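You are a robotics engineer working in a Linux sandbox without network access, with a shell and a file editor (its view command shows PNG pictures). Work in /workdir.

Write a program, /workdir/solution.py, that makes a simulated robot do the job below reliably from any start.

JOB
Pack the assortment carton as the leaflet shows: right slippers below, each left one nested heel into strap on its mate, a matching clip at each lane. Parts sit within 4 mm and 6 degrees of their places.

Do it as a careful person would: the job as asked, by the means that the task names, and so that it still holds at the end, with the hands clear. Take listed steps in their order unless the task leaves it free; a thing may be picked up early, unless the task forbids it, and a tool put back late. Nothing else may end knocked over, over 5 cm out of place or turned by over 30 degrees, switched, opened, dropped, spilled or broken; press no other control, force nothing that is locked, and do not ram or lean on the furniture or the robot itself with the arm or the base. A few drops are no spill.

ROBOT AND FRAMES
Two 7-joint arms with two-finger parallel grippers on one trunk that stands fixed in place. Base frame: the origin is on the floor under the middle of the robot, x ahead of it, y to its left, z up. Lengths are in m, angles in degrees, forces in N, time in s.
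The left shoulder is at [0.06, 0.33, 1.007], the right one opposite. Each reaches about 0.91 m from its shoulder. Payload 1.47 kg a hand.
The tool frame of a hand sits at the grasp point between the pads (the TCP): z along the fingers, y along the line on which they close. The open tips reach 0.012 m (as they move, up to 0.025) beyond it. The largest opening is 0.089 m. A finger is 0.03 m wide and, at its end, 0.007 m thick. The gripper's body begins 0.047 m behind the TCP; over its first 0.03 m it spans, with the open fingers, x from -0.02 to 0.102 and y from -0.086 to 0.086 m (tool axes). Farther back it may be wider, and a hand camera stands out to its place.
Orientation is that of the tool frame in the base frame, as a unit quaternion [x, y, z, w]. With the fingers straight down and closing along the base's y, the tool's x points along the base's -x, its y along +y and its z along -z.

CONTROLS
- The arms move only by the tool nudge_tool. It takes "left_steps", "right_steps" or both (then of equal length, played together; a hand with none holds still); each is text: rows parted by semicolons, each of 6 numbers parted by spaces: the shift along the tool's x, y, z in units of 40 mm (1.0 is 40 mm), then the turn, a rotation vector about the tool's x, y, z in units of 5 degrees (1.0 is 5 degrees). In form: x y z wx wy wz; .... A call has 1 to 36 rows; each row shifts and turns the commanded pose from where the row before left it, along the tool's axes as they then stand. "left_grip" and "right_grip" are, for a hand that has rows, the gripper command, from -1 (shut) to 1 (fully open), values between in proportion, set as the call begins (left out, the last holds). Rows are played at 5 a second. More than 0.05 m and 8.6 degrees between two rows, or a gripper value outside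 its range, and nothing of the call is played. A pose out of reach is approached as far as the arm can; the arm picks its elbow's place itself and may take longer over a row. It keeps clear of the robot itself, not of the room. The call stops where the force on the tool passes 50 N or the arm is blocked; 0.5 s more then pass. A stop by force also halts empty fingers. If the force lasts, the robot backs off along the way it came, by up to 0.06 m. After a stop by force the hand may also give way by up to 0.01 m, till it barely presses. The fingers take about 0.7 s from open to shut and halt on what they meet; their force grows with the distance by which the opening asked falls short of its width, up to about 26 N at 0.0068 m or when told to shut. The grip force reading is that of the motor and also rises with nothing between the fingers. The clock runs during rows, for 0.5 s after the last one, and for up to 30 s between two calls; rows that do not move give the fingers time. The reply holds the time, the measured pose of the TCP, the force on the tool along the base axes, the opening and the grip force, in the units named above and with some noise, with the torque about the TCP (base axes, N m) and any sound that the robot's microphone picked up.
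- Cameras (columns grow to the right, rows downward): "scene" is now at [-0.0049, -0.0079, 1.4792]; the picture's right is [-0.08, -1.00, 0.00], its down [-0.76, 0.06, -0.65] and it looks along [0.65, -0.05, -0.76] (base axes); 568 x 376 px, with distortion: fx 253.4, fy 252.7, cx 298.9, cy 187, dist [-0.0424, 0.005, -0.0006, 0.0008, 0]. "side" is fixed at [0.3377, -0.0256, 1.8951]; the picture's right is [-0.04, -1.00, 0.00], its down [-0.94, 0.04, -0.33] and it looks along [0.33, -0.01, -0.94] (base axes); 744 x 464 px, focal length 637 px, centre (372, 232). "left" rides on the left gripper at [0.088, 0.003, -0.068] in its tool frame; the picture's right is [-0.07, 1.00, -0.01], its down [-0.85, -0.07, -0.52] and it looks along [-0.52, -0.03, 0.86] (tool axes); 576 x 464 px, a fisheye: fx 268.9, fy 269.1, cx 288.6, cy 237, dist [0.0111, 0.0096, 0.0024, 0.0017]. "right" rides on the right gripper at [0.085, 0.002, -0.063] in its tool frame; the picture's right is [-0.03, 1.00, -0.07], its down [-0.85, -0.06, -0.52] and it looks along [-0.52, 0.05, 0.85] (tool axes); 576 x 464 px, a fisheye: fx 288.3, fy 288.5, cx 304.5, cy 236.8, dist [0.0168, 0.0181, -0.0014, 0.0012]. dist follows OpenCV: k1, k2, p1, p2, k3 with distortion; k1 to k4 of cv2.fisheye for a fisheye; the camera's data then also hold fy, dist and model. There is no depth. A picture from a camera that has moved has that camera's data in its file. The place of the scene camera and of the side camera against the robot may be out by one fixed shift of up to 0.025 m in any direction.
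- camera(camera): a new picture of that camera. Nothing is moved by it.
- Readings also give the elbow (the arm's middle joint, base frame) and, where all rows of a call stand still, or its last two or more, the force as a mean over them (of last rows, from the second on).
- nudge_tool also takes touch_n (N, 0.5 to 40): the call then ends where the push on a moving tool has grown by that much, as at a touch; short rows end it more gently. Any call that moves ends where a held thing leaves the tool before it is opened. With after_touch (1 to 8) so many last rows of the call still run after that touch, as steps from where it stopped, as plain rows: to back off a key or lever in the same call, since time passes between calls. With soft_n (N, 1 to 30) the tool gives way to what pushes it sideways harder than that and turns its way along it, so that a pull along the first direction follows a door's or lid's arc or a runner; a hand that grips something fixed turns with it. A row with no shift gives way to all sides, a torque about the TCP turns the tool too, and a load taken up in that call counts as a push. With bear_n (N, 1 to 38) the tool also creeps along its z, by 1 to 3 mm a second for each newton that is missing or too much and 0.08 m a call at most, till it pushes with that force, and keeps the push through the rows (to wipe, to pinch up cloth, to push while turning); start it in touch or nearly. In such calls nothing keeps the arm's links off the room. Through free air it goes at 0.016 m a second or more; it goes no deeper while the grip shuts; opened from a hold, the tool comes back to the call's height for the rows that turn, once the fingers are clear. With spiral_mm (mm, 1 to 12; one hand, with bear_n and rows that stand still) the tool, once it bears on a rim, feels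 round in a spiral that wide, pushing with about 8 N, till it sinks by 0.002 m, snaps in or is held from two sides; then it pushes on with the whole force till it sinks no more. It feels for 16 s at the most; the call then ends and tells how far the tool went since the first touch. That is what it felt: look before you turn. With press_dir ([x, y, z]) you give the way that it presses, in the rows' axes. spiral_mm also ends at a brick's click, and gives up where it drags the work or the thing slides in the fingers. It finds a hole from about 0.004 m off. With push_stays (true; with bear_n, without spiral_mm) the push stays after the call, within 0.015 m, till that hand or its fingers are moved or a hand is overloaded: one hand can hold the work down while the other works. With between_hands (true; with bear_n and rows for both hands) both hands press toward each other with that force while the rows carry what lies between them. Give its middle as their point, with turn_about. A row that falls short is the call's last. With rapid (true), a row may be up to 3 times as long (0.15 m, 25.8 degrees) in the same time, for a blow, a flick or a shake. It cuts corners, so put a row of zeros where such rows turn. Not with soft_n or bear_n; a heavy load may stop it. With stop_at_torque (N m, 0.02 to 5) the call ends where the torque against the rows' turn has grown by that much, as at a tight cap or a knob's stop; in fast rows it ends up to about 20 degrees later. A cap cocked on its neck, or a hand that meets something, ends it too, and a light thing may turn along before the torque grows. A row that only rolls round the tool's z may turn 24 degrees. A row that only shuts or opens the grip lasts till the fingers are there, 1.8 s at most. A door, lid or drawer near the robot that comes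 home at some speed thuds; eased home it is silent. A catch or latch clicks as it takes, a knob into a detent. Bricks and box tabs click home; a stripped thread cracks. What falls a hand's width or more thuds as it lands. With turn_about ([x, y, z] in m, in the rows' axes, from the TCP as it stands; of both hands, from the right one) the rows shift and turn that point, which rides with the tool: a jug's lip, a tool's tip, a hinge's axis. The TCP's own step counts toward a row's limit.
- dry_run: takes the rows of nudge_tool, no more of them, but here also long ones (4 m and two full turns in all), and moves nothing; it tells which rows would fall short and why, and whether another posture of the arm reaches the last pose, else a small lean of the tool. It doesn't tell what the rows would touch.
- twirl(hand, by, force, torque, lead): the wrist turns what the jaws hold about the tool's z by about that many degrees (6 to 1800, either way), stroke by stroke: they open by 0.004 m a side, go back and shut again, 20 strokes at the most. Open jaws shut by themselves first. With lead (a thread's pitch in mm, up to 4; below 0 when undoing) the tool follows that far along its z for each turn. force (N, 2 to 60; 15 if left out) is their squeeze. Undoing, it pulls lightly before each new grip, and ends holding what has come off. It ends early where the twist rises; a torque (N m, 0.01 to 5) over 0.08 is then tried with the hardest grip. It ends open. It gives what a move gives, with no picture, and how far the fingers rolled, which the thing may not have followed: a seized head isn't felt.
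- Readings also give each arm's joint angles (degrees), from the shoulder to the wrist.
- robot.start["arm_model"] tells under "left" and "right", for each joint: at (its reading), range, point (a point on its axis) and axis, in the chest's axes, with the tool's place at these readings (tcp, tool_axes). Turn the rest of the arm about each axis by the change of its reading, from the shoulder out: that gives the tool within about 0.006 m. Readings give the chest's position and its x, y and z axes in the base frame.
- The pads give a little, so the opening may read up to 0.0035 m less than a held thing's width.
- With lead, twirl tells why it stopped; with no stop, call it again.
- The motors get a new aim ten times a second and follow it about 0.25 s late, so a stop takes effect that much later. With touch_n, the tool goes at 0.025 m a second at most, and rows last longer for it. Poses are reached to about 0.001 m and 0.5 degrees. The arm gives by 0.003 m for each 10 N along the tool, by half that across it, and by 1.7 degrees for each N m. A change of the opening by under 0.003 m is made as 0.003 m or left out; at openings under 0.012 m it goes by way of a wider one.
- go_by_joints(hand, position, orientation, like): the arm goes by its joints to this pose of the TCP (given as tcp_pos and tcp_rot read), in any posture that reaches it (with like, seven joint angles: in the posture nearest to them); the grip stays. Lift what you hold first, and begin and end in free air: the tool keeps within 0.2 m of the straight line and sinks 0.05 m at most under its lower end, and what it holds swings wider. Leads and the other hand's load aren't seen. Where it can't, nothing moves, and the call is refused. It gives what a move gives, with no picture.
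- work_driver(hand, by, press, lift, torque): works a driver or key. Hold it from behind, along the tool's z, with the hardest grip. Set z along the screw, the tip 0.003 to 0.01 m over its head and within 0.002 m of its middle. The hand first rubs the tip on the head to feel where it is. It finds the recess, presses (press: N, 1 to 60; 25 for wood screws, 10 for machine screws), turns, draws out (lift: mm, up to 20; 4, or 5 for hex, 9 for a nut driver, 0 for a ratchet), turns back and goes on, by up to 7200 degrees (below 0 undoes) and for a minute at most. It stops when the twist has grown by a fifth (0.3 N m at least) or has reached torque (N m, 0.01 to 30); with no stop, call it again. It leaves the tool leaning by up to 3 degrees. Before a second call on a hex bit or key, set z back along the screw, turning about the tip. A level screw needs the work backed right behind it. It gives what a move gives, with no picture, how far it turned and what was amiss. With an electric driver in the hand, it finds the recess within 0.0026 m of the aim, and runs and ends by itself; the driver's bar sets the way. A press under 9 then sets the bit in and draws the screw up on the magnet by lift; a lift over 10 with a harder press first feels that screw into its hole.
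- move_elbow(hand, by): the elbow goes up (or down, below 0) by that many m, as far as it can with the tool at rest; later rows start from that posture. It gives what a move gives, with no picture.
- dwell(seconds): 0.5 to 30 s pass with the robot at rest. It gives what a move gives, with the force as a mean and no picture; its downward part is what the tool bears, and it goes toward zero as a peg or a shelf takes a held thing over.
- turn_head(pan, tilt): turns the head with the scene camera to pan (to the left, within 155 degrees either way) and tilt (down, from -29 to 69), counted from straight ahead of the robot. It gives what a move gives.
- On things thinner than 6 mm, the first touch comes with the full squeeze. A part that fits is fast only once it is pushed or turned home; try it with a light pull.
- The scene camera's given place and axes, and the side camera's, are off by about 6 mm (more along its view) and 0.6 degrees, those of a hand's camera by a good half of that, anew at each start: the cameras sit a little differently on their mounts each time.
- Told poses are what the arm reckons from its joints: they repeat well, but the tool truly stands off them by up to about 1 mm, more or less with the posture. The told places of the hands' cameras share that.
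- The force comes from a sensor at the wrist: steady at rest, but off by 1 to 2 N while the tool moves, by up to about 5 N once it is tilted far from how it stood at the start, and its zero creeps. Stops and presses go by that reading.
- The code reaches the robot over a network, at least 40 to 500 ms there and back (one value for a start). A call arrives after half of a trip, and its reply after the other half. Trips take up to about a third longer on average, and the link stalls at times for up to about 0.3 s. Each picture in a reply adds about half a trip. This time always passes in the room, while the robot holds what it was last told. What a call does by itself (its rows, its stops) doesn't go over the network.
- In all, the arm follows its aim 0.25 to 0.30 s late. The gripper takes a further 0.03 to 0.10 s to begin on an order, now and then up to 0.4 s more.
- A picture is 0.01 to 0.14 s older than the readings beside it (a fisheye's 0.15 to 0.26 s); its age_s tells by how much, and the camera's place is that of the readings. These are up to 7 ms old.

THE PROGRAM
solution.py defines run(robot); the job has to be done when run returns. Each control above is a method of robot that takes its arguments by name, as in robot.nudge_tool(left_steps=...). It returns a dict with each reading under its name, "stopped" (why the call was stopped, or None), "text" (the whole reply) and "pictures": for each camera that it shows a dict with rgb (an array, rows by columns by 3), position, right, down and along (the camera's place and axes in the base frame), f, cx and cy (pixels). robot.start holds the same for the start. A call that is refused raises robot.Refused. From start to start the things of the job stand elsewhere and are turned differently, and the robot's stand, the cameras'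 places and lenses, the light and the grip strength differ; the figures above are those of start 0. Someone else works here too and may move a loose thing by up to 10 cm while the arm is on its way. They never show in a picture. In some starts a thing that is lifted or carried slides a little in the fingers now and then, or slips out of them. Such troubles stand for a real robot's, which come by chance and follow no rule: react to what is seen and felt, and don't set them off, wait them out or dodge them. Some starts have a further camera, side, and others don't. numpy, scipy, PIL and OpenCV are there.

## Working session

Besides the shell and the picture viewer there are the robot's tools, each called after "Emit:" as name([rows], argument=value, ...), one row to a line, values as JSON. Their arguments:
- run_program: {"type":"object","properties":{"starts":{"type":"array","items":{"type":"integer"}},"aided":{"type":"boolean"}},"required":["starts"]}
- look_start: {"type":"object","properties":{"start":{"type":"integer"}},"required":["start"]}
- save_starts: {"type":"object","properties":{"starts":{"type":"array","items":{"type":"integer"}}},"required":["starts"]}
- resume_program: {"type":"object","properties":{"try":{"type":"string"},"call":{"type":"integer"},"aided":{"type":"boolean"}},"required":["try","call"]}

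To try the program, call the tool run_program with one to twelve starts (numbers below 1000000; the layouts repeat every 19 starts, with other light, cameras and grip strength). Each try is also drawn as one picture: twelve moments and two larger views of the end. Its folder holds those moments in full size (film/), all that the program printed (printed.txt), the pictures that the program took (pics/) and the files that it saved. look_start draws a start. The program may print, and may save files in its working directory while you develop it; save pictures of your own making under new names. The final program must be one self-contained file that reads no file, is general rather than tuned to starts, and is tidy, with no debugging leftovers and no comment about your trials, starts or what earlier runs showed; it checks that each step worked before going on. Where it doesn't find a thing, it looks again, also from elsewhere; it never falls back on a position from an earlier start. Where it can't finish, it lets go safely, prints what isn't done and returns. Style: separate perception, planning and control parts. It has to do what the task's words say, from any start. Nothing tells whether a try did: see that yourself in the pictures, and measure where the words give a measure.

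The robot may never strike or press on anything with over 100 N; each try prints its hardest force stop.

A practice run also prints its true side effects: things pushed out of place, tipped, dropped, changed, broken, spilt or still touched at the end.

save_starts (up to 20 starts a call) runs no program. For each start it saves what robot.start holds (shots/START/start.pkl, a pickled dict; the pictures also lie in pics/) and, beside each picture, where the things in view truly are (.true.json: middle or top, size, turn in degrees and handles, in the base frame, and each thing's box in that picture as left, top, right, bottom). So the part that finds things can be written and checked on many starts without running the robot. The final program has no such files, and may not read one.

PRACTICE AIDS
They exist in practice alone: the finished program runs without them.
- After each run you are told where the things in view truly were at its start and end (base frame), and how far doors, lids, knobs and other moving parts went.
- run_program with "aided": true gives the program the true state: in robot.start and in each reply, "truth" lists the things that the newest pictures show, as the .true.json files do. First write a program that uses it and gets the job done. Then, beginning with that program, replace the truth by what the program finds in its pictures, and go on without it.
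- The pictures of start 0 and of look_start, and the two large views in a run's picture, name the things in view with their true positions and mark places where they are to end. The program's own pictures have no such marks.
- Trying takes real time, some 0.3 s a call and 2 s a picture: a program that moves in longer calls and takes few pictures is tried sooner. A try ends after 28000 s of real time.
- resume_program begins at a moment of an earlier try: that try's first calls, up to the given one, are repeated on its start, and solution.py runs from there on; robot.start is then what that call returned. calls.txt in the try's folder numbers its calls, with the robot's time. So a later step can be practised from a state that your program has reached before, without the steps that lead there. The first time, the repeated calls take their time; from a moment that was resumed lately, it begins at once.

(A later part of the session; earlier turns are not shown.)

```bash
cd /workdir && cat src/25_fit.py src/30_find.py
```

```text
def freedom(shift=(0, 0, 0), turns=(0, 0, 0), percent=0, mount_shift=0, mount_turn=0):
    """The spreads of what a fit may change. The last is the blur that widens light faces."""
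    return np.r_[shift, turns, percent, [mount_shift] * 3, [mount_turn] * 3, 0.2]


ON_LEVEL = freedom((20, 20, 0.1), (0, 0, 10))
ANY_POSE = freedom((20, 20, 10), (10, 10, 10))
SAGGING = freedom((1, 1, 1), (3, 0, 1))
ANY_SIZE = freedom((20, 20, 20), (0, 0, 10), 5)
WITH_MOUNT = freedom((20, 20, 20), (0, 0, 10), 5, 4, 0.6)
MOUNT_ONLY = freedom(mount_shift=4, mount_turn=0.6)


def nearest_edges(view, points, directions, lit, reach):
    """Looks across each projected edge point for the best edge within `reach` pixels.

    Returns the normals in the picture, the edges' offsets along them and the edges' strengths (0 to 1).
    """
    pixels = view.project(points)
    along = unit(view.project(points + directions) - pixels)
    normals = along[:, ::-1] * (1, -1)
    offsets = np.arange(-reach - 1, reach + 1.1, 0.5)
    lines = pixels[:, None] + offsets[:, None] * normals[:, None]
    colours = sample(view.image, np.stack([lines + k * along[:, None] for k in (-1, 0, 1)]), cv2.INTER_CUBIC).mean(0)
    change = colours[:, 2:] - colours[:, :-2]
    hue_change = change - change.mean(-1, keepdims=True)
    slope = np.where(lit[:, None], change @ vec(1.6, 0.6, -0.8), np.linalg.norm(change + 1.5 * hue_change, axis=-1))
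    slope /= 1 + colours.mean((1, 2))[:, None] / 100
    before, here, after, offsets = slope[:, :-2], slope[:, 1:-1], slope[:, 2:], offsets[2:-2]
    peaks = np.where((here > before) & (here >= after), np.maximum(here, 0), 0)
    peaks *= sample(view.weight, lines[:, 2:-2])[..., 0] ** 2
    best = np.arange(len(points)), np.argmax(peaks * np.exp(-0.7 * (offsets / reach) ** 2), axis=1)
    fraction = (before[best] - after[best]) / np.minimum(before[best] - 2 * here[best] + after[best], -1e-6)
    return normals, offsets[best[1]] + 0.25 * np.clip(fraction, -1, 1), peaks[best] ** 2 / (peaks[best] ** 2 + 16)


def edge_evidence(thing, view, screens, reach):
    points, directions, lit = thing.edges(view.pose.p)
    seen = view.shows(points, screens)
    if seen.sum() < 5:
        return None
    return (points[seen], lit[seen]) + nearest_edges(view, points[seen], directions[seen], lit[seen], reach)


def match_of(thing, views, screens=()):
    """The share of the thing's visible edges that the pictures confirm."""
    votes = [np.zeros(10)]
    for view in views:
        evidence = edge_evidence(thing, view, screens, 3)
        if evidence:
            points, _, _, offsets, strengths = evidence
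            tolerance = np.hypot(0.6, 0.5 * view.focal[0] / np.linalg.norm(points - view.pose.p, axis=1))
            votes.append(strengths * np.exp(-0.5 * (offsets / tolerance) ** 2))
    return np.concatenate(votes).mean()


def fit(thing, views, spread, screens=(), reaches=(6, 4, 3, 2, 2), axes=np.eye(3)):
    """Moves the thing along and about the axes until its edges lie on those of the pictures.

    Returns the thing and the views; these have changed if the spread lets the camera's mount change.
    """
    free = np.flatnonzero(spread)
    total = np.zeros(len(free))
    thing, views = copy.copy(thing), [copy.copy(view) for view in views]
    for reach in reaches:
        rows, errors, weights = [], [], []
        pivot = thing.middle
        for view in views:
            evidence = edge_evidence(thing, view, screens, reach)
            if not evidence:
                continue
            points, lit, normals, offsets, strengths = evidence
            gain = ((view.project(points + 0.1 * np.eye(3)[:, None]) - view.project(points)) * normals).sum(-1).T * 10
            rows.append(np.c_[gain @ axes, np.radians(np.cross(points - pivot, gain)) @ axes,
                              ((points - pivot) * gain).sum(1) / 100, -gain @ view.pose.R,
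                              -np.radians(np.cross(points - view.pose.p, gain)) @ view.pose.R, lit][:, free])
            errors.append(offsets)
            weights.append(strengths)
        if not rows:
            break
        rows, errors, weights = np.concatenate(rows), np.concatenate(errors), np.concatenate(weights)
        step = np.zeros(len(free))
        for width in reach * vec(0.8, 0.5, 0.3, 0.2, 0.2):
            weighted = rows.T * weights / (1 + ((errors - rows @ step) / width) ** 2) ** 2
            step = np.linalg.solve(weighted @ rows + np.diag(spread[free] ** -2.0),
                                   weighted @ errors - total / spread[free] ** 2)
        total[:-1] += step[:-1]
        change = np.zeros(len(spread))
        change[free] = step
        thing.pose = thing.pose.shifted((thing.pose.p - pivot) * change[6] / 100)
        thing.pose = thing.pose.turned(axes @ change[3:6], pivot).shifted(axes @ change[:3])
        thing.scale *= 1 + change[6] / 100
        for view in views:
            view.pose = view.pose @ Pose(change[7:10], turn(change[10:13]))
    thing.match = match_of(thing, views, screens)
    return thing, views


def stencil(cells, directions, size, lit=False):
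    """Two grids that, laid over two layers of a chart, tell how well it shows edges at these cells."""
    dx, dy = unit(directions[:, :2]).T
    near = np.floor(cells[:, :2]).astype(int) + np.array(list(itertools.product((0, 1), repeat=2)))[:, None]
    shares = (1 - abs(near - cells[:, :2])).prod(-1) / len(cells)
    index = (near % size @ (size, 1)).ravel()
    return np.float32([np.bincount(index, (shares * weights).ravel(), size ** 2).reshape(size, size)
                       for weights in ((-dy, dx) if lit else (dy ** 2 - dx ** 2, -2 * dx * dy))])


class Chart:
    """A level grid over a stretch of the table, on which the pictures' edges are laid over each other."""

    def __init__(self, views, low, high, height, cell):
        self.low, self.cell, self.height = vec(*low), cell, height
        x, y = np.meshgrid(*(np.arange(a, b, cell) for a, b in zip(low, high)), indexing='ij')
        points = np.stack([x, y, np.full_like(x, height)], -1)
        edges, count = 0, 0.3
        for view in views:
            seen = cv2.resize(view.shows(points[::4, ::4]).astype(np.float32), x.shape[::-1])[..., None] > 0.99
            pixels = view.project(points)
            picture = cv2.GaussianBlur(sample(view.image, pixels), (0, 0), 0.6)
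            grey = picture.mean(-1, keepdims=True)
            gx, gy = np.gradient(picture + 1.5 * (picture - grey), axis=(0, 1)) / (1 + grey / 100)
            lines = np.dstack([(gx ** 2 - gy ** 2).sum(-1), 2 * (gx * gy).sum(-1)])
            lines /= (gx ** 2 + gy ** 2).sum(-1, keepdims=True) + 80
            light = np.dstack([gx[..., 0], gy[..., 0]])
            light /= np.sqrt((light ** 2).sum(-1, keepdims=True) + 30)
            edges = edges + seen * sample(view.weight, pixels) * np.dstack([lines, light])
            count = count + seen
        self.edges = (edges / count).astype(np.float32)

    def search(self, shape, scale, count, blur, yaws=None):
        """The places where the shape's plan fits best."""
        points, directions = shape.plan
        radius = np.linalg.norm(points[:, :2], axis=1).max() * scale
        if yaws is None:
            yaws = np.arange(0, shape.period, min(10, np.degrees(1.6 * max(blur, self.cell) / radius)))
        layers = cv2.split(cv2.GaussianBlur(self.edges, (0, 0), blur / self.cell))[2 * shape.lit:][:2]
        half = int(radius / self.cell) + 2
        best, best_yaw = np.full(layers[0].shape, -1, np.float32), np.zeros(layers[0].shape)
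        for yaw in yaws:
            R = turn(Z * yaw)
            kernels = stencil(points @ R.T * scale / self.cell + half, directions @ R.T, 2 * half + 1, shape.lit)
            score = sum(cv2.filter2D(layer, -1, kernel, borderType=cv2.BORDER_CONSTANT)
                        for layer, kernel in zip(layers, kernels))
            best_yaw[score > best] = yaw
            best = np.maximum(best, score)
        peaks = np.argwhere((best == cv2.dilate(best, np.ones((7, 7)))) & (best > 0.05))
        peaks = peaks[np.argsort(-best[tuple(peaks.T)])[:count]]
        return [Thing(shape, Pose(np.r_[self.low + peak * self.cell, self.height - points[0, 2] * scale],
                                  yaw=best_yaw[tuple(peak)]), scale, best[tuple(peak)]) for peak in peaks]


def ranked(things):
    return sorted(things, key=lambda thing: -thing.match)


def best_of(things):
    return ranked(things)[0]


def find_carton(views):
    """The carton, of unknown size and at an unknown height, and the error in the mount of the views' camera."""
    guesses = []
    for rim in np.arange(770, 845, 8):
        chart = Chart(views, (420, -380), (1000, 330), rim, 3.0)
        for scale in (0.94, 0.97, 1.0, 1.03, 1.06):
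            guesses += chart.search(plain_block(CARTON_SIZE), scale, 2, 3.0, np.arange(-16, 17, 2))
    fits = []
    for guess in ranked(guesses)[:8]:
        carton, _ = fit(Thing(CARTON, guess.pose, guess.scale), views, ANY_SIZE, reaches=(6, 5))
        fits.append(fit(carton, views, WITH_MOUNT, reaches=(5, 4, 3, 3, 2, 2)))
    carton, views = max(fits, key=lambda found: found[0].match)
    return carton, views[0].told.inverse @ views[0].pose


def overlap(a, b):
    """Whether two things would stand in each other."""
    return any(box.distance(a.spine).min() < min(a.shape.size) / 4 + 2 for box in b.boxes())


def slid_into_place(thing, views, screens):
    """A long thin thing matches nearly as well when it is off along its length, so all such places are tried."""
    places = [thing.moved(thing.pose @ Pose(X * by)) for by in range(-100, 101, 8)]
    places.sort(key=lambda place: -match_of(place, views, screens))
    return best_of(fit(place, views, ON_LEVEL, screens)[0] for place in [thing] + places[:2])


def find_things(shapes, views, low, high, floors, scale, others, tries):
    """Things of these shapes that stand upright on one of the floor heights between `low` and `high`, best first."""
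    shape, guesses, fits = shapes[0], [], []
    cell = 1.5 if shape is CLIP else 2.0 if shape.lit else 3.0
    margin = shape.size.max() * 0.55
    screens = [box for thing in others for box in thing.boxes()]
    for floor in floors:
        chart = Chart(views, vec(*low) - margin, vec(*high) + margin, floor + shape.plan[0][0, 2] * scale, cell)
        guesses += chart.search(shape, scale, 12 * tries, cell * 0.8)
    kept = []
    for guess in ranked(guesses):
        if len(kept) < tries and not any(overlap(guess, thing) for thing in others + kept):
            kept.append(guess)
    for guess in kept:
        poses = [Pose(np.r_[guess.pose.p[:2], floor], yaw=guess.pose.yaw + yaw)
                 for yaw in range(0, shape.period, 180) for floor in floors]
        thing = best_of(fit(Thing(kind, pose, scale), views, ON_LEVEL, screens)[0] for kind in shapes for pose in poses)
        fits.append(slid_into_place(thing, views, screens) if shape is DIVIDER and thing.match > 0.3 else thing)
    found = []
    for thing in ranked(fits):
        if not any(overlap(thing, other) for other in others + found):
            found.append(thing)
    return found


def attitudes(shape, step):
    """Rotations that lay the shape in all ways, so finely that none of its points jumps by more than the step."""
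    long = np.argmax(shape.size)
    swing = min(22.5, np.degrees(2 * step / shape.size[long]))
    period = 360 if shape in SLIPPERS else 180
    steepest = 20 if shape.lit else 90
    for pitch in np.linspace(-steepest, steepest, 2 * round(steepest / swing / 1.3) + 1):
        for yaw in np.linspace(0, period, int(period * cos(pitch) / swing) + 1, endpoint=False):
            for roll in np.arange(0, period, 22.5):
                yield turn(Z * yaw) @ turn((Y, X)[long] * pitch) @ turn((X, Y)[long] * roll)


def guesses_in_any_pose(shape, scale, views, spot, floor):
    """Poses of all kinds, round the spot and up to a carton's height over the floor, that fit the views' edges."""
    cell, size = (1.6, 160) if shape is CLIP else (3.6, 144 if shape.lit else 108)
    low = spot[:2] - cell * size / 2
    levels = floor + np.arange(4, 125, 5.5 * cell)
    charts = np.array([[cv2.split(cv2.GaussianBlur(Chart([view], low, low + cell * (size - 0.5), level, cell).edges,
                                                   (0, 0), 1.0))[:2] for view in views] for level in levels])
    spectra, guesses = fft.rfft2(charts), []
    for R in attitudes(shape, 4.4 * cell):
        centred = Pose(R=R) @ Pose(-Z * shape.size[2] * scale / 2)
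        gaps = levels - floor + Thing(shape, centred, scale).lowest
        possible = np.flatnonzero((gaps > -3 * cell) & (gaps < CARTON_SIZE[2] + 3 * cell))
        pose, kernels = centred.shifted(np.r_[spot[:2], np.clip(spot[2], *levels[possible[[0, -1]]])]), []
        for view in views:
            points, directions, _ = Thing(shape, pose, scale).edges(view.pose.p)
            rays = np.array([points, points + directions]) - view.pose.p
            here, ahead = view.pose.p - pose.p + rays * (pose.p[2] - view.pose.p[2]) / rays[..., 2:]
            kernels.append(stencil(-here / cell, ahead - here, size))
        scores = fft.irfft2((spectra[possible] * fft.rfft2(np.array(kernels))).sum((1, 2)))
        level, *peak = np.unravel_index(np.argmax(scores), scores.shape)
        middle = np.r_[low + cell * vec(*peak), levels[possible][level]]
        guesses.append(Thing(shape, centred.shifted(middle), scale, scores.max()))
    return guesses


def distinct(things, count, distance=15, angle=25):
    """The best of the things, leaving out those that lie nearly like a better one."""
    kept = []
    for thing in ranked(things):
        if len(kept) < count and all(np.linalg.norm(thing.middle - other.middle) > distance
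                                     or angle_of(thing.pose.R.T @ other.pose.R) > angle for other in kept):
            kept.append(thing)
    return kept


def find_in_any_pose(shape, scale, views, spot, floor):
    """The likeliest poses of a thing that may lie anyhow near the spot."""
    def fitted(thing):
        return fit(thing, views, ANY_POSE, reaches=(18, 15, 12, 9, 6, 4, 3, 2))[0]
    found = []
    for thing in distinct(map(fitted, distinct(guesses_in_any_pose(shape, scale, views, spot, floor), 40)), 4):
        swings = np.minimum(20, 2000 / np.sqrt((shape.size ** 2).sum() - shape.size ** 2))
        for swing in np.concatenate([np.diag(swings) * share for share in (1, -1, 0.5, -0.5)]):
            thing = best_of([thing, fitted(thing.moved(thing.pose.turned(thing.pose.R @ swing, thing.middle)))])
        found.append(thing)
    return found


def slot_evidence(thing, views, screens):
    """Above zero if a clip's slot or an end piece's grooves show dark where they should, below zero if it is rolled
    over."""
    votes, weights = [0.0], [0.05]
    for view, side in itertools.product(views, (-1, 1)):
        if thing.shape is CLIP:
            face, beside, probes = X, 15 * Z, [(side * CLIP_SIZE[0] / 2, 0, z + 2.5) for z in range(6)]
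< truncated lines 282-288 >
...lain = np.log(sample(view.image, view.project(points[:, shown])).mean((1, 2)) + 4)
            votes.append(plain - slot if thing.shape is CLIP else side * (slot + 0.12 - plain))
            weights.append(facing)
    note('  votes', *['%.2f' % v for v in votes[1:]])  #dev
    return np.average(votes, weights=weights)


def tints_of(thing, views, screens=()):
    """The thing's tint in each view that shows it."""
    height = {CARTON: FLOOR, CLIP: 0.8 * CLIP_SIZE[2]}.get(thing.shape, FOOTBED)
    spots = np.array([thing.at(*(thing.shape.size[:2] * share), height)
                      for share in itertools.product(np.linspace(-0.2, 0.2, 7), repeat=2)])
    shown = [(view, spots[view.shows(spots, screens)]) for view in views]
    return np.array([main_tint(sample(view.image, view.project(points))) - view.cast
                     for view, points in shown if len(points) > 15]).reshape(-1, 2)


def read_leaflet(view):
    """Finds the leaflet's picture of the packed carton from above.

    Returns the lanes' tints from left to right and the rays to the picture's corners, or None.
    """
    u, v = np.meshgrid(np.linspace(-1.2, 1.2, 720), np.linspace(-0.9, 0.9, 540))
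    rays = np.dstack([u, v, np.ones_like(u)]) @ view.pose.R.T
    picture = sample(view.image, view.project(view.pose.p + rays))
    light = picture.min(-1)
    best, best_contrast = None, 0.25
    for share in (0.85, 0.7, 0.55):
        ink = cv2.morphologyEx((light < share * np.percentile(light, 92)).astype(np.uint8), cv2.MORPH_OPEN,
                               np.ones((5, 5)))
        for contour in cv2.findContours(ink, cv2.RETR_LIST, cv2.CHAIN_APPROX_SIMPLE)[0]:
            quad = np.float32([contour[np.argmax(contour[:, 0] @ way), 0]
                               for way in ((-1, -1), (1, -1), (1, 1), (-1, 1))])
            area = cv2.contourArea(quad)
            if area < 1500 or abs(cv2.contourArea(contour) / area - 1) > 0.12:
                continue
            warp = cv2.getPerspectiveTransform(quad, np.float32([(0, 0), (100, 0), (100, 100), (0, 100)]))
            panel = cv2.warpPerspective(picture, warp, (100, 100))
            lanes = np.stack([panel[:, middle - 4:middle + 4] for middle in (13, 38, 62, 87)])
            profile = np.log(lanes.mean((2, 3)) + 4)
            straps = np.maximum(profile[:, 23:31].mean(1), profile[:, 69:77].mean(1))
            contrast = (profile[:, 40:60].mean(1) - straps).min()
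            hues = np.array([main_tint(lane[40:60]) for lane in lanes]) - view.cast
            varied = min(np.linalg.norm(a - b) for a, b in itertools.combinations(hues, 2)) > 0.08
            if varied and contrast > best_contrast:
                best, best_contrast = (hues, unit(rays[tuple(quad.astype(int).T[::-1])])), contrast
    return best


def leaflet_box(eyes, corner_rays):
    """The room that the leaflet takes up, from where its lower right picture is seen to be."""
    across = np.eye(3) - np.einsum('vci,vcj->vcij', corner_rays, corner_rays)
    a, b, c, d = np.linalg.solve(across.sum(0), np.einsum('vcij,vj->ci', across, eyes)[..., None])[..., 0]
    right = unit((b + c - a - d) * (1, 1, 0))
    normal = unit(np.cross(right, a + b - c - d))
    pose = Pose((a + b + c + d) / 4, np.c_[right, np.cross(normal, right), normal])
    return Box(pose, (-390, -75, -12), (68, 270, 2))


def refit(thing, views, screens, radius):
    """Fits a thing that may have shifted by about the radius on its level."""
    return best_of(fit(thing.moved(thing.pose.shifted(by)), views, ON_LEVEL, screens)[0] for by in around(radius))


def unlevelled(thing, views, screens):
    """The thing with its height and tilt set free, if they then change and it matches clearly better."""
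    free, _ = fit(thing, views, ANY_POSE, screens, (10, 8, 6, 4, 3, 2, 2))
    changed = abs(free.middle - thing.middle)[2] > 3.5 or angle_of(free.pose.R.T @ thing.pose.R) > 4
    return free if changed and free.match > thing.match + (0.2 if thing.shape.lit else 0.07) else thing


def fit_held(thing, view, width):
    """The slipper in the fingers, where it is seen to be. It sags there, and is squeezed below its width."""
    hand, share = thing.pose.inverse @ view.hand, min(1, view.opening / width)
    shapes = [thing.shape.squashed(share + more, hand(Z * 8) / thing.scale, hand.R[:, 1]) for more in (0, -0.02, 0.03)]
    sagged = best_of(fit(Thing(shape, thing.pose, thing.scale), [view], SAGGING, (), (12, 8, 6, 4, 3, 2),
                         thing.pose.R)[0] for shape in shapes)
    slid = unlevelled(sagged, [view], ())
    found = thing.moved(slid.pose)
    if slid is sagged:
        change = thing.pose.inverse @ sagged.pose
        if abs(change.p[0]) < 3 and abs(change.yaw) < 3:
            found.pose = thing.pose @ Pose(change.p * Z, turn(X * bearing(change.R[1:, 1])))
    found.match = slid.match
    return found


def around(radius):
    return [vec(0, 0, 0)] + [radius * toward(angle) for angle in range(0, 360, 60) if radius]


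class Bench:
    """What is known of the carton, the leaflet and the parts."""

    def __init__(self, carton):
        self.carton, self.scale, self.table = carton, carton.scale, carton.pose.p[2]
        self.parts, self.leaflet, self.lane_tints = [], None, None
        self.missing = []  # parts that have to be found anew, each where it was last known to be
        self.spots = []    # where the table has borne parts
        self.blocked = []  # poses at which a hand has failed
        x, y, _ = CARTON_SIZE / 2
        self.fixtures = [carton.box(*np.sort(vec(inner, (x + 15, y + 15, 14)) * (i, j, 1), axis=0))
                         for inner in ((x - 28, y, 0), (x, y - 28, 0))
                         for i, j in itertools.product((-1, 1), repeat=2)]  # the corner brackets; later the rack too

    def boxes(self, *but):
        return [box for thing in [self.carton] + self.parts if thing not in but for box in thing.boxes()]

    def local(self, point):
        """The point in the carton's frame, in the measures of a set of scale 1."""
        return self.carton.pose.inverse(point) / self.scale

    def area_of(self, thing):
        """0 in the carton, 1 to its left, -1 to its right."""
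        where = self.local(thing.pose.p)[:2]
        return 0 if np.all(abs(where) < CARTON_SIZE[:2] / 2 + 4) else int(np.sign(where[1]))

    def take_leaflet(self, views):
        """Takes the lanes' colours from the leaflet, if two views agree on them. Things are paler than their print."""
        reads = [(view.pose.p,) + read for view, read in zip(views, map(read_leaflet, views)) if read]
        for (eye_a, tints_a, rays_a), (eye_b, tints_b, rays_b) in itertools.combinations(reads, 2):
            if abs(tints_a - tints_b).max() < 0.08:
                printed = (tints_a + tints_b) / 2
                self.lane_tints = 0.75 * printed + 0.25 * printed.mean(0) + PRINT_SHIFT
                self.leaflet = leaflet_box(np.array([eye_a, eye_b]), np.array([rays_a, rays_b]))
                return True
        return False

    def lane_by_colour(self, thing, views, screens):
        """The lane whose colour the thing has, or None."""
        seen = tints_of(thing, views, screens)
        if not len(seen):
            return None
        misses = np.linalg.norm(self.lane_tints - np.median(seen, 0), axis=1)
        return int(np.argmin(misses)) if misses.min() < 0.22 else None

    def take_stock(self, views, area, low, high):
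        """Replaces what is known of the parts in an area beside the carton by what the views show."""
        found = [thing for thing in self.parts if self.area_of(thing) != area]
        for shapes, floors, tries in (((END_PIECE,), [0], 4), ((DIVIDER,), [0, RACK_FLOOR], 5), (SLIPPERS, [0], 8),
                                      ((CLIP,), [0], 10)):
            others = [self.carton] + found
            screens = [box for thing in others for box in thing.boxes()]
            floors = self.table + self.scale * vec(*floors)
            for thing in find_things(shapes, views, low, high, floors, self.scale, others, tries):
                if self.area_of(thing) != area or thing.match < SEEN or thing.shape is CLIP and self.at_fixture(thing):
                    continue
                if not thing.shape.lit:
                    thing.lane = self.lane_by_colour(thing, views, screens)
                beside = abs(self.local(thing.pose.p)[1]) > CARTON_SIZE[1] / 2 + 4
                if thing.lane is not None or thing.shape.lit and beside:
                    found.append(thing)
        self.parts = sorted_out(found)
        for part in self.parts:
            if self.area_of(part) == area and part.shape is not DIVIDER:
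                self.spots += [np.r_[point[:2], self.table] for point in part.spine[10::20]]
            elif self.area_of(part) == area and part.lowest > self.table + RACK_FLOOR / 2:
                self.fixtures.append(part.box((-85, -13.5, -RACK_FLOOR), (85, 13.5, 15)))

    def track_carton(self, views, radius=0):
        """Follows the carton, which has some play between its brackets, with all that is in it."""
        inside = [thing for thing in self.parts if self.area_of(thing) == 0]
        carton = refit(self.carton, views, self.boxes(self.carton), radius)
        note('carton', '%.2f' % carton.match, carton.pose.p - self.carton.pose.p, '%.2f' % (carton.pose.yaw - self.carton.pose.yaw))  #dev
        if carton.match > SEEN and np.linalg.norm(carton.pose.p - self.carton.pose.p) < 2 * radius + 3:
            for thing in inside:
                thing.pose = carton.pose @ self.carton.pose.inverse @ thing.pose
            self.carton.pose = carton.pose

    def track(self, part, views, radius=3):
        """Follows a part that should be about where it was. Returns whether it was found there."""
        screens, thin = self.boxes(part), part.shape is DIVIDER
        found = refit(part, views, screens, 0 if thin and not self.area_of(part) else radius)
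        if thin and self.area_of(part):
            found = slid_into_place(found, views, screens)
        if len(views) > 1 and not thin:
            found = unlevelled(found, views, screens)
        note('track', name(part), '%.2f' % found.match, (found.middle - part.middle) @ part.pose.R, 't%.0f' % found.pose.tilt, versus(found, *views[::-1]))  #dev
        if found.match < self.least_match(found):
            return False
        part.pose, part.match = found.pose, found.match
        return True

    def least_match(self, thing):
        """Card shows only faintly against the carton."""
        return FAINT if thing.shape.lit and not self.area_of(thing) else SEEN

    def at_fixture(self, thing):
        return any(box.distance(thing.pose.p) < 4 for box in self.fixtures)

    def has_room(self, thing):
        """Whether the thing would be above the table and clear of all known things."""
        spine, solids = thing.spine, self.carton.boxes() + [part.boxes()[0] for part in self.parts]
        return spine[:, 2].min() > self.table - 5 and all(box.distance(spine).min() > 1 for box in solids)

    def candidates(self, guess, views):
        """Where a missing part may be, in any pose, near the place that is guessed."""
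        shape, spot = guess.shape, guess.middle
        alike = [thing for thing in [self.carton] + self.parts if thing.lane == guess.lane]
        singled = [view.singling_out(0 if shape.lit else self.lane_tints[guess.lane], alike) for view in views]
        found = find_in_any_pose(shape, self.scale, singled, spot, self.table) + [refit(guess, views, self.boxes(), 3)]
        if shape.lit:
            floors = self.table + self.scale * vec(0, RACK_FLOOR)
            found += find_things((shape,), views, spot[:2] - 130, spot[:2] + 130, floors, self.scale, alike, 4)
        for thing in found:
            thing.lane = guess.lane
            if shape is END_PIECE and thing.pose.tilt > 15 and thing.pose.R[:, 0] @ guess.pose.R[:, 0] < 0:
                thing.pose = thing.rolled_over(Y).pose  # it looks alike end for end, but a fall doesn't turn it so
            if shape is DIVIDER and thing.pose.tilt > 90:
                thing.pose = thing.rolled_over(X).pose
        note('cands', name(guess), *['\n %.2f %s t%.0f%s %s' % (t.match, self.local(t.middle).round(), t.pose.tilt, ' X'[not self.has_room(t)], versus(t, *views)) for t in distinct(found, 3)])  #dev
        return ranked(thing for thing in found if thing.match > FAINT and self.has_room(thing))

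    def settled(self, thing, views):
        """The thing fitted freely, or flat on what bears it if it is nearly so."""
        thing, _ = fit(thing, views, ANY_POSE, self.boxes(), (4, 3, 2, 2))
        up = max(thing.pose.R.T[2:] if thing.shape in SLIPPERS else np.r_[thing.pose.R.T, -thing.pose.R.T], key=Z.dot)
        level = thing.moved(thing.pose.turned(np.degrees(np.cross(up, Z)), thing.middle))
        floors = [0, RACK_FLOOR * (thing.shape is DIVIDER)] if self.area_of(thing) else [FLOOR]
        miss = min(self.scale * vec(*floors) + self.table - level.lowest, key=abs)
        if arccos(up[2]) > 5 or abs(miss) > 3.5:
            return thing
        return fit(level.moved(level.pose.shifted(Z * miss)), views, ON_LEVEL, self.boxes())[0]

    def confirm(self, thing, views):
        """Takes the thing among the parts if it stands a closer test. Returns whether it did."""
        screens = self.boxes()
        thing = self.settled(thing, views)
        if thing.shape is CLIP or thing.shape is END_PIECE and thing.pose.tilt > 15:
            evidence = slot_evidence(thing, views, screens)
            if thing.shape is CLIP and abs(evidence) < 0.1:
                return False
            if evidence < 0:
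                thing = self.settled(thing.rolled_over(X), views)
        elif thing.shape in SLIPPERS:
            mate = Thing(SLIPPERS[thing.shape is RIGHT_SLIPPER], thing.pose, self.scale)
            if self.settled(mate, views).match > thing.match + 0.05:
                return False
        note('confirm', name(thing), '%.2f' % thing.match, self.local(thing.middle).round(), thing.pose.R[2].round(2), 'y%.0f' % thing.pose.yaw, versus(thing, *views), self.lane_by_colour(thing, views, screens))  #dev
        if thing.match < self.least_match(thing):
            return False
        if not thing.shape.lit and self.lane_by_colour(thing, views, screens) != thing.lane:
            return False
        self.parts.append(thing)
        return True

    def mislay(self, part):
        if part in self.parts:
            self.parts.remove(part)
            self.missing.append(part)


def sorted_out(things):
    """Keeps the best matches of as many things as a set has."""
    kept = []
    for thing in ranked(things):
        alike = sum(other.shape is thing.shape and other.lane == thing.lane for other in kept)
        if alike < {END_PIECE: 2, DIVIDER: 3}.get(thing.shape, 1):
            kept.append(thing)
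    return kept
```

```bash
cd /workdir && cat src/40_plan.py
```

```text
# ======================================================================================================
# Planning
# ======================================================================================================

SLIPPER_OFFSET = 32.8  # from the carton's middle, along the lane
CLIP_SLOT = 16.0
MOST_LEAN = 66  # of a hand, off the vertical
NEATLY, WELL_ENOUGH, AS_ASKED, ROUGHLY = (2.3, 3.5), (3.2, 5), (4, 6), (14, 14)  # tolerances: distance and angle


class Place:
    """Where a part belongs, in the carton's frame."""

    def __init__(self, name, shape, lane, point, yaw):
        self.name, self.shape, self.lane = name, shape, lane
        self.point, self.yaw = vec(*point), yaw

    def pose(self, bench, offset=(0, 0, 0), yaw=0):
        return bench.carton.pose @ Pose((self.point + offset) * bench.scale, yaw=self.yaw + yaw)

    def takes(self, part):
        return part.shape is self.shape and part.lane == self.lane

    def error(self, bench, part):
        """How far the part is from this place, and by what angle it is turned."""
        wanted = part.moved(self.pose(bench))
        angle = min(angle_of(wanted.pose.R.T @ part.pose.R @ turn(Z * yaw)) for yaw in (0, part.shape.period))
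        return np.linalg.norm(part.middle - wanted.middle), angle

    def holds(self, bench, part, tolerance):
        return self.takes(part) and np.all(np.less(self.error(bench, part), tolerance))

    def filled(self, bench, tolerance):
        return any(self.holds(bench, part, tolerance) for part in bench.parts)


def packing_list():
    """The leaflet's steps, in their order. Lanes count from the left."""
    end, wall = CARTON_SIZE[0] / 2 - WALL - END_PIECE_SIZE[1] / 2, (WALL - CARTON_SIZE[0]) / 2
    ends = [Place(f'{name} end piece', END_PIECE, None, (k * end, 0, FLOOR), -90 * k)
            for name, k in (('far', 1), ('near', -1))]
    dividers = [Place(f'{name} divider', DIVIDER, None, (0, k * LANE_PITCH, FLOOR), 0)
                for name, k in (('right', -1), ('middle', 0), ('left', 1))]
    rights, lefts, clips = [], [], []
    for lane in range(4):
        y, label = (1.5 - lane) * LANE_PITCH, f'of lane {lane + 1}'
        rights.append(Place(f'right slipper {label}', RIGHT_SLIPPER, lane, (SLIPPER_OFFSET, y, FLOOR), -90))
        lefts.append(Place(f'left slipper {label}', LEFT_SLIPPER, lane, (-SLIPPER_OFFSET, y, NEST), 90))
        clips.append(Place(f'clip {label}', CLIP, lane, (wall, y, CARTON_SIZE[2] - CLIP_SLOT), 90))
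    return ends + dividers + rights + lefts + clips


class Reach:
    """What one arm can reach."""

    def __init__(self, sign):
        self.shoulder = vec(60, 330 * sign, 1007)

    def azimuth(self, point):
        return bearing(point - self.shoulder)

    def outward(self, point):
        return unit((point - self.shoulder) * (1, 1, 0))

    def slack(self, pose):
        """How much farther the arm could stretch with its TCP at this pose."""
        wrist = (pose((0, 0, -247)) - self.shoulder) @ pose.R
        return 649 - np.hypot(wrist[2], np.hypot(*wrist[:2]) - 76)

    def twist(self, pose):
        """How far the hand's camera side is turned from pointing away from the shoulder."""
        return wrap(heading_and_lean(pose.R)[0] - self.azimuth(pose.p))

    def cramped(self, pose):
        """Whether, with the elbow up, the arm would be folded too far, or the wrist straight or at its stop."""
        fingers, forearm = pose.R[:, 2], self.outward(pose.p)
        for _ in range(2):
            wrist = pose((0, 0, -247)) - 76 * unit(forearm - fingers * (forearm @ fingers)) - self.shoulder
            length, side = np.linalg.norm(wrist), toward(bearing(wrist) + 90)
            forearm = turn(side * (12.8 + arccos((351 ** 2 + length ** 2 - 298 ** 2) / (702 * length)))) @ unit(wrist)
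        bend = 90 - arccos(fingers @ turn(side * 90) @ forearm)
        return length < 330 or bend < 5 or abs(bearing(forearm @ pose.R)) > 165

    def covers(self, pose, slack=6):
        return (self.slack(pose) > slack and pose.tilt > 180 - MOST_LEAN and abs(self.twist(pose)) < 142
                and not self.cramped(pose))

    def strain(self, pose):
        return max(0, abs(self.twist(pose)) - 90) / 10 + max(0, 20 - self.slack(pose)) / 4

    def eased(self, pose):
        """The pose, leaning outward by a few degrees if the arm can't quite reach it."""
        for _ in range(12):
            if self.slack(pose) > 3:
                break
            pose = pose.turned(np.cross(self.outward(pose.p), Z) / 2)
        return pose

    def nearest(self, pose):
        """The pose, drawn toward the shoulder as far as is needed."""
        for _ in range(150):
            if self.slack(pose) > 4:
                break
            pose = pose.shifted(-2 * self.outward(pose.p))
        return pose


Grasp = collections.namedtuple('Grasp', 'local lean entry width shut cost')
Grasp.__doc__ = """A way to hold a part: the hand's pose in the part's frame, and the openings at which the fingers
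enter, touch and hold."""

Span = collections.namedtuple('Span', 'middle floor entry width shut')
STRAP_SPAN = Span(STRAP_MIDDLE, FOOTBED - 1, 62, 52, 40.5)  # from the strap's rear edge to its front edge
TOE_SPAN = Span(39, 1.5, 86, 76.5, 63)                      # from the strap's rear edge to the toe

SLIPPER_PINCHES = ((X, (0, 12, 9), 60, 50), (X, (0, -52, 9), 50, 40), (X, (0, 48, 9), 56, 46),
                   (Z, (0, -50, 8.5), 17, 9), (Z, (0, 18, 21), 42, 31))
PINCHES = {  # the line along which the fingers close, the point between them, where they touch and hold
    END_PIECE: [(Z, (along, 0, 23), 46, 0) for along in (0, -45, 45, -95, 95, -125, 125)],
    DIVIDER: [(Z, (along, 0, 28.5), 57, 0) for along in (0, -45, 45, -85, 85, -110, 110)],
    RIGHT_SLIPPER: SLIPPER_PINCHES,
    LEFT_SLIPPER: SLIPPER_PINCHES,
    CLIP: ((X, (0, 0, 20.5), 32, 0), (X, (0, 0, 6), 32, 0), (Y, (0, 0, 12.5), 10, 0), (Z, (0, 0, 12.5), 25, 0))}


def plate_grasps(part):
    """Across the thickness of an end piece, a divider or a clip, leaning along its length."""
    _, width, height = part.shape.size * part.scale
    for heading, lean in itertools.product((0, 180), range(0, 31 if part.shape is END_PIECE else 51, 5)):
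        rise = 15 * sin(lean)
        if part.shape is END_PIECE:
            options = [(along, height - depth, lean + abs(along) + 28 - depth)
                       for along in (0, -25, 25) for depth in (28, 23, 18)]
        elif part.shape is DIVIDER:
            options = [(along + 5, height - depth, abs(lean - 20) - along + 25 - depth)
                       for along in (0, -20, -40) for depth in (25, 20)]
        else:
            options = [(rise * 0.6 - back, max(height - depth, 4 + rise), lean + 2 * (15 - depth + back))
                       for depth in (15, 10) for back in (0, 8)]
        for along, level, cost in options:
            local = Pose(yaw=heading) @ at_tips(vec(along, 0, level), hand_rotation(0, (lean, 0)), width)
            yield Grasp(local, lean, max(width + 9, 15), width, 0, cost)


def lengthwise_grasp(part, span, heading, lean, pitch, skew=0, inset=11):
    """Along a slipper, leaning sideways.

    The strap is soft and slopes: it takes a moderate squeeze, by fingers that are pitched toward the heel.
    """
    middle, floor, entry, width, shut = vec(*span) * part.scale
    slant = -1 if part.shape is RIGHT_SLIPPER else 1
    R = turn(Z * (slant + skew)) @ turn(-X * pitch) @ turn(Z * heading) @ hand_rotation(0, (lean, 0))
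    tips = vec(inset * min(1, lean / 25) * cos(heading), middle - 0.15 * pitch,
               floor + 15 * sin(lean) + entry / 2 * abs(sin(pitch)))
    cost = lean + (13 - pitch) ** 2 / 4 + abs(skew) - inset + 11
    return Grasp(at_tips(tips, R, width - 4), lean, min(entry + 0.9 * abs(skew), WIDE), width, shut, cost)


def grasps_for(part, span=STRAP_SPAN, pitches=(13, 10, 7)):
    if part.shape in SLIPPERS:
        return [lengthwise_grasp(part, span, *way) for way in itertools.product((0, 180), range(0, 46, 5), pitches)]
    return list(plate_grasps(part))


def pinches_for(part):
    """Grasps from all sides that are open to a hand, however the part lies."""
    play = 12 if part.shape in SLIPPERS else 8
    floor = part.lowest + min(1, part.shape.size.min() / 2 - 2)
    asides = (0, 7, -7, 11, -11, 13.5, -13.5) if part.shape is CLIP else (0,)
    for (axis, point, width, shut), angle, sign, aside in itertools.product(
            PINCHES[part.shape], range(0, 360, 15), (-1, 1), asides):
        fingers = turn(axis * angle) @ np.roll(axis, 1)
        R = np.c_[np.cross(sign * axis, fingers), sign * axis, fingers]
        slopes, tips, width = part.pose.R[2] @ R, vec(*point) * part.scale + aside * R[:, 0], width * part.scale
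        lean = arccos(-slopes[2])
        if lean < MOST_LEAN:
            room = (part.pose(tips)[2] - abs(slopes[:2]) @ (15, width / 2 + 10) - floor) / cos(lean)
            for depth in {min(room, most) for most in (8, 3) if room > -1}:
                local = at_tips(tips + depth * fingers, R, width)
                hand = (part.pose @ local)(hand_points(round(width + play)))
                if min(box.distance(hand).min() for box in part.boxes()) > 0:
                    cost = lean / 2 + abs(aside) + 2 * (8 - depth) + np.hypot(*point[:2]) / 5
                    yield Grasp(local, lean, width + play, width, shut * part.scale, cost)


@functools.lru_cache
def hand_points(opening):
    """Points all through the hand, its camera and the wrist, in the tool's frame."""
    points, others = [], [Box(Pose(), (32, -25, -110), (104, 25, -46)), Box(Pose(), (-42, -42, -240), (42, 42, -130))]
    for box in hand_boxes(Pose(), opening) + others:
        axes = [np.linspace(a, b, min(8, int((b - a) / 5) + 2)) for a, b in zip(box.low, box.high)]
        points.append(box.pose(list(itertools.product(*axes))))
    return np.concatenate(points)


def clearance(bench, hand, opening, *but):
    """The gap between the hand and whatever is nearest, leaving out the things named."""
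    points = hand(hand_points(round(opening)))
    gaps = [points[:, 2].min() - bench.table, bench.leaflet.distance(points).min()]
    low = points[points[:, 2] < bench.table + 125]
    near = [box for box in bench.boxes(*but) + bench.fixtures if box.distance(hand.p) < 220]
    return min(gaps + [box.distance(low).min(initial=99) for box in near])


def clear_grasps(bench, part, grasps, least_gap=0):
    return [grasp for grasp in grasps if clearance(bench, part.pose @ grasp.local, grasp.entry, part) > least_gap]


def hand_cost(bench, arm, hand, opening, part):
    """How awkward it is for the arm to have its hand at this pose."""
    gap = clearance(bench, hand, opening, part) if arm.reach.covers(hand) else -np.inf
    if gap < -3:
        return np.inf
    failures = sum(np.linalg.norm(pose.p - hand.p) < 4 and angle_of(pose.R.T @ hand.R) < 7 for pose in bench.blocked)
    return arm.reach.strain(hand) + 15 * max(0, 3 - gap) + 40 * max(0, -gap) + 40 * failures


Carry = collections.namedtuple('Carry', 'cost arm grasp goal onward', defaults=[None])


def best_carry(bench, arms, part, grasps, goals, lift=75, start=None, limit=np.inf):
    """The best way for an arm to take the part to one of the goals, or None.

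    A goal is a cost and a pose in the carton's frame. The part is taken where it is, or else at `start`.
    """
    best, goals = None, sorted(goals, key=lambda goal: goal[0])
    for arm, grasp in sorted(itertools.product(arms, grasps), key=lambda way: way[1].cost):
        if not goals or grasp.cost + goals[0][0] >= limit:
            break
        taking = grasp.cost + hand_cost(bench, arm, (start or part.pose) @ grasp.local, grasp.entry, part)
        for cost, goal in goals:
            if taking + cost >= limit:
                break
            hand = bench.carton.pose @ goal @ grasp.local
            if arm.reach.covers(hand.shifted(Z * lift), 4):
                total = taking + cost + hand_cost(bench, arm, hand, grasp.entry, part)
                if total < limit:
                    best, limit = Carry(total, arm, grasp, goal), total
    return best


def toe_up(pose, angle):
    """A slipper's pose, tipped about its heel."""
    return pose.turned(pose.R[:, 0] * angle, pose(-Y * 70))


def landings(place, scale):
    """The poses at which the hand may let go of the part for this place; the rest of the way it is pushed."""
    def pose(x, yaw=0):
        return Pose(vec(x, *place.point[1:]) * scale, yaw=place.yaw + yaw)
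    if place.shape is END_PIECE:
        return [(abs(place.point[0] - x) / 5 + (abs(place.yaw + skew) > 90), pose(x, skew))
                for x in range(-55, 40, 15) for skew in (-25, 25)]
    if place.shape is RIGHT_SLIPPER:
        return [(cost + angle, toe_up(pose(x), angle)) for cost, x in ((0, -20), (2, -30), (6, -38))
                for angle in (0, 4, 8)]
    return [(0, pose(place.point[0], yaw)) for yaw in range(0, 360, place.shape.period)]


def seats(bench, part, place):
    """The goal for a part that is nearly in its place. A right slipper is only brought in line with it."""
    yaw = part.shape.period * round(wrap(part.pose.yaw - place.pose(bench).yaw) / part.shape.period)
    along = min(0, (bench.local(part.pose.p) - place.point)[0]) * (part.shape is RIGHT_SLIPPER)
    return [(0, bench.carton.pose.inverse @ place.pose(bench, (along, 0, 0), yaw))]


def in_line(bench, part, place):
    """Whether the part stands on the carton's floor, turned as it should be and off its place only lengthwise."""
    _, aside, above = bench.local(part.pose.p) - place.point
    return abs(aside) < 12 and abs(above) < 4 and place.error(bench, part)[1] < 15


def wants_pull(bench, part, place):
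    """Whether a right slipper is too far along its lane for a push to steer it into its place."""
    along, aside, _ = bench.local(part.pose.p) - place.point
    only_short = along < 0 and abs(aside) < 1.5 and place.error(bench, part)[1] < 3
    return part.shape is RIGHT_SLIPPER and in_line(bench, part, place) and along > -25 and not only_short


def wants_push(bench, part, place):
    """Whether a push along the carton is what the part needs."""
    steerable = abs(bench.local(part.pose.p) - place.point)[1] < 6.5 and place.error(bench, part)[1] < 8.5
    return in_line(bench, part, place) and (part.shape is END_PIECE or part.shape is RIGHT_SLIPPER and steerable)


def sole_gap(bench, part, pose, others):
    """The gap between a slipper's sole at this pose and the other things."""
    rim = pose(part.shape.plan[0][::3] * (1, 1, 0.2) * bench.scale)
    sole = np.concatenate([rim * (1 - t) + rim.mean(0) * t for t in (0, 0.4, 0.8)])
    return min([box.distance(sole).min() for other in others if other is not part for box in other.boxes()], default=99)


def resting_places(bench, part):
    """Where a slipper can wait for another grip: across the tops of two dividers."""
    goals, slippers = [], [other for other in bench.parts if other.shape in SLIPPERS and not bench.area_of(other)]
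    for x, side, yaw, skew in itertools.product((-60, -25, 5, 25), (-1, 1), (0, 180), (0, -20, 20)):
        centre = vec(x, side * LANE_PITCH / 2, FLOOR + DIVIDER_SIZE[2]) * bench.scale
        goal = Pose(centre, yaw=yaw + skew) @ Pose(-6 * Y)
        if sole_gap(bench, part, bench.carton.pose @ goal, slippers) > 5:
            goals.append((abs(skew) / 2 + (x + 60) / 20, goal))
    return goals


def direct_carry(bench, arms, part, place, start=None):
    """Only a nearly upright hand has room to lay a slipper into its lane."""
    grasps = [grasp for grasp in grasps_for(part) if grasp.lean <= 15 or part.shape not in SLIPPERS]
    limit = 50 if part.shape in SLIPPERS else np.inf
    return best_carry(bench, arms, part, grasps, landings(place, bench.scale), start=start, limit=limit)


def staging_carry(bench, arms, part, place):
    """Lays a slipper where it can be taken anew for a direct carry."""
    rests = []
    for cost, goal in resting_places(bench, part):
        onward = direct_carry(bench, arms, part, place, bench.carton.pose @ goal)
        if onward:
            rests.append((cost + 2 * onward.cost, goal))
    by_strap = [grasp._replace(cost=1.5 * grasp.cost) for grasp in grasps_for(part)]
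    return best_carry(bench, arms, part, grasps_for(part, TOE_SPAN) + by_strap, rests)


def dragging_carry(bench, arm, part):
    """Draws a far slipper over the table, nearer and more crosswise, by what can be reached of its strap."""
    grasps = [lengthwise_grasp(part, STRAP_SPAN, *way)
              for way in itertools.product((0, 180), range(30, 61, 5), (10, 5, 0), range(-30, 31, 10), (8, -4))]
    strap, goals = part.at(0, STRAP_MIDDLE, 0), []
    askew = wrap(arm.reach.azimuth(strap) - part.pose.yaw, 180)
    for pull, aside, share in itertools.product((20, 40, 60), (0, -20, 20), (0.5, 1)):
        shift = turn(Z * arm.reach.azimuth(strap)) @ vec(-pull, aside, 0)
        pose = part.pose.turned(Z * askew * share, strap).shifted(shift)
        cost = abs(askew) * (1 - share) + abs(aside) / 4 + 60 - pull
        crowding = 6 * max(0, 4 - sole_gap(bench, part, pose, bench.parts + [bench.carton]))
        goals.append((cost + crowding, bench.carton.pose.inverse @ pose))
    return best_carry(bench, [arm], part, grasps, goals, lift=0)


def free_spots(bench, part):
    """A few spots on the table that have room round them and lie well within reach, each with its cost."""
    spots = np.array([spot + by for spot in bench.spots for by in around(25)])
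    room = np.min([box.distance(spots + Z * 8) for box in bench.boxes(part) + bench.fixtures], axis=0)
    costs = np.maximum(0, 100 - room) / 2 + abs(bench.local(spots)[:, 0] + 40) / 5
    for _ in range(4):
        best = np.argmin(costs)
        yield costs[best], spots[best]
        costs = costs + 1000 * (np.linalg.norm(spots - spots[best], axis=1) < 60)


def righting_carry(bench, arms, part, least_gap):
    """Takes a part that lies awkwardly to a free spot, and leaves it as nearly upright as the grasp allows."""
    tips = [(150, 90 * X)]
    if part.shape in SLIPPERS:
        tips = [(25, 20 * X), (60, 40 * X), (110, 60 * X), (30, 25 * Y), (70, 50 * Y), (200, 90 * Y)]
    tips = [(0, np.eye(3)), (300, part.pose.R)] + [(cost, turn(sign * tip)) for cost, tip in tips for sign in (-1, 1)]
    goals, boxes = [], bench.boxes(part) + bench.fixtures
    for (spot_cost, spot), yaw, (cost, tip) in itertools.product(free_spots(bench, part), range(0, 360, 30), tips):
        tipped = part.moved(Pose(R=turn(Z * yaw) @ tip))
        laid = part.moved(tipped.pose.shifted(spot - np.r_[tipped.middle[:2], tipped.lowest]))
        if min(box.distance(laid.spine).min() for box in boxes) > np.median(part.shape.size) / 2 + 8:
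            top_away = 40 * laid.pose.R[0, 2] * (part.shape is CLIP)
            unchanged = max(0, 90 - angle_of(laid.pose.R.T @ part.pose.R)) * (cost >= 150)
            goals.append((spot_cost + cost + top_away + unchanged, bench.carton.pose.inverse @ laid.pose))
    grasps = [*pinches_for(part), *grasps_for(part), *grasps_for(part, TOE_SPAN) * (part.shape in SLIPPERS)]
    return best_carry(bench, arms, part, clear_grasps(bench, part, grasps, least_gap), goals, 60)


def presses_for(part):
    """Ways to set the shut fingers on top of the part."""
    for point, by in itertools.product(part.spine[::15], around(8)):
        plumb = point + by + np.outer(np.arange(40, -1, -1), Z)
        top = plumb[np.argmin(np.maximum(0, np.min([box.distance(plumb) for box in part.boxes()], axis=0)))]
        for heading, lean in itertools.product(range(-120, 121, 30), (0, 20, 40)):
            R = hand_rotation(heading, (lean, 0))
            hand = at_tips(top + Z * (abs(R[2, :2]) @ (15, 7) + 1), R, 0)
            yield Grasp(part.pose.inverse @ hand, lean, 0, 0, 0, lean + np.linalg.norm(point + by - part.middle))


def raking_carry(bench, arms, part):
    """Shut fingers press on a part that is hemmed in or far off, and draw it to where a hand can take it."""
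    boxes, pinches, goals = bench.boxes(part) + bench.fixtures, list(pinches_for(part)), []

    def gaps(shift):
        return np.minimum([box.distance(part.spine + shift).min() for box in boxes], np.median(part.shape.size) / 2)
    for length, way in itertools.product((15, 30, 50), range(0, 360, 30)):
        shift = length * toward(way)
        borne = not bench.area_of(part) or np.linalg.norm(bench.spots - part.middle - shift, axis=1).min() < 100
        if borne and all(np.all(gaps(share * shift) > gaps(0) - 2) for share in (0.25, 0.5, 0.75, 1)):
            pose = part.pose.shifted(shift)
            costs = sorted(min(300, *(hand_cost(bench, arm, pose @ grasp.local, grasp.entry, part) for arm in arms))
                           for grasp in pinches)
            cost = np.mean(costs[:8] + [300]) + abs(bench.local(pose.p)[0] + 20) / 2 + length / 5
            goals.append((cost, bench.carton.pose.inverse @ pose))
    return best_carry(bench, arms, part, list(presses_for(part)), goals, 0)


def hands_apart(*grasps):
    """Whether two hands can hold a part at once with these grasps."""
    return all(box.distance(a.local(hand_points(round(a.entry)))).min() > 18
               for a, b in itertools.permutations(grasps) for box in hand_boxes(b.local, b.entry))


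def handover_carry(bench, arms, part, place):
    """One hand takes a lying plate by its edges and holds it out, so that the other can take it by its faces."""
    best, pinches = None, clear_grasps(bench, part, pinches_for(part))
    for (giver, taker), yaw, roll in itertools.product(itertools.permutations(arms), range(0, 360, 15), (-45, 45)):
        pose = Pose((610, 0, bench.table + 130), turn(Z * yaw) @ turn(X * roll))
        onward = abs(wrap(yaw, 180)) < 50 and direct_carry(bench, [taker], part, place, pose)
        if onward:
            grasps = [grasp for grasp in pinches if hands_apart(grasp, onward.grasp)]
            carry = best_carry(bench, [giver], part, grasps, [(onward.cost, bench.carton.pose.inverse @ pose)], 0,
                               limit=best.cost if best else np.inf)
            best = carry._replace(onward=onward) if carry else best
    return best
```

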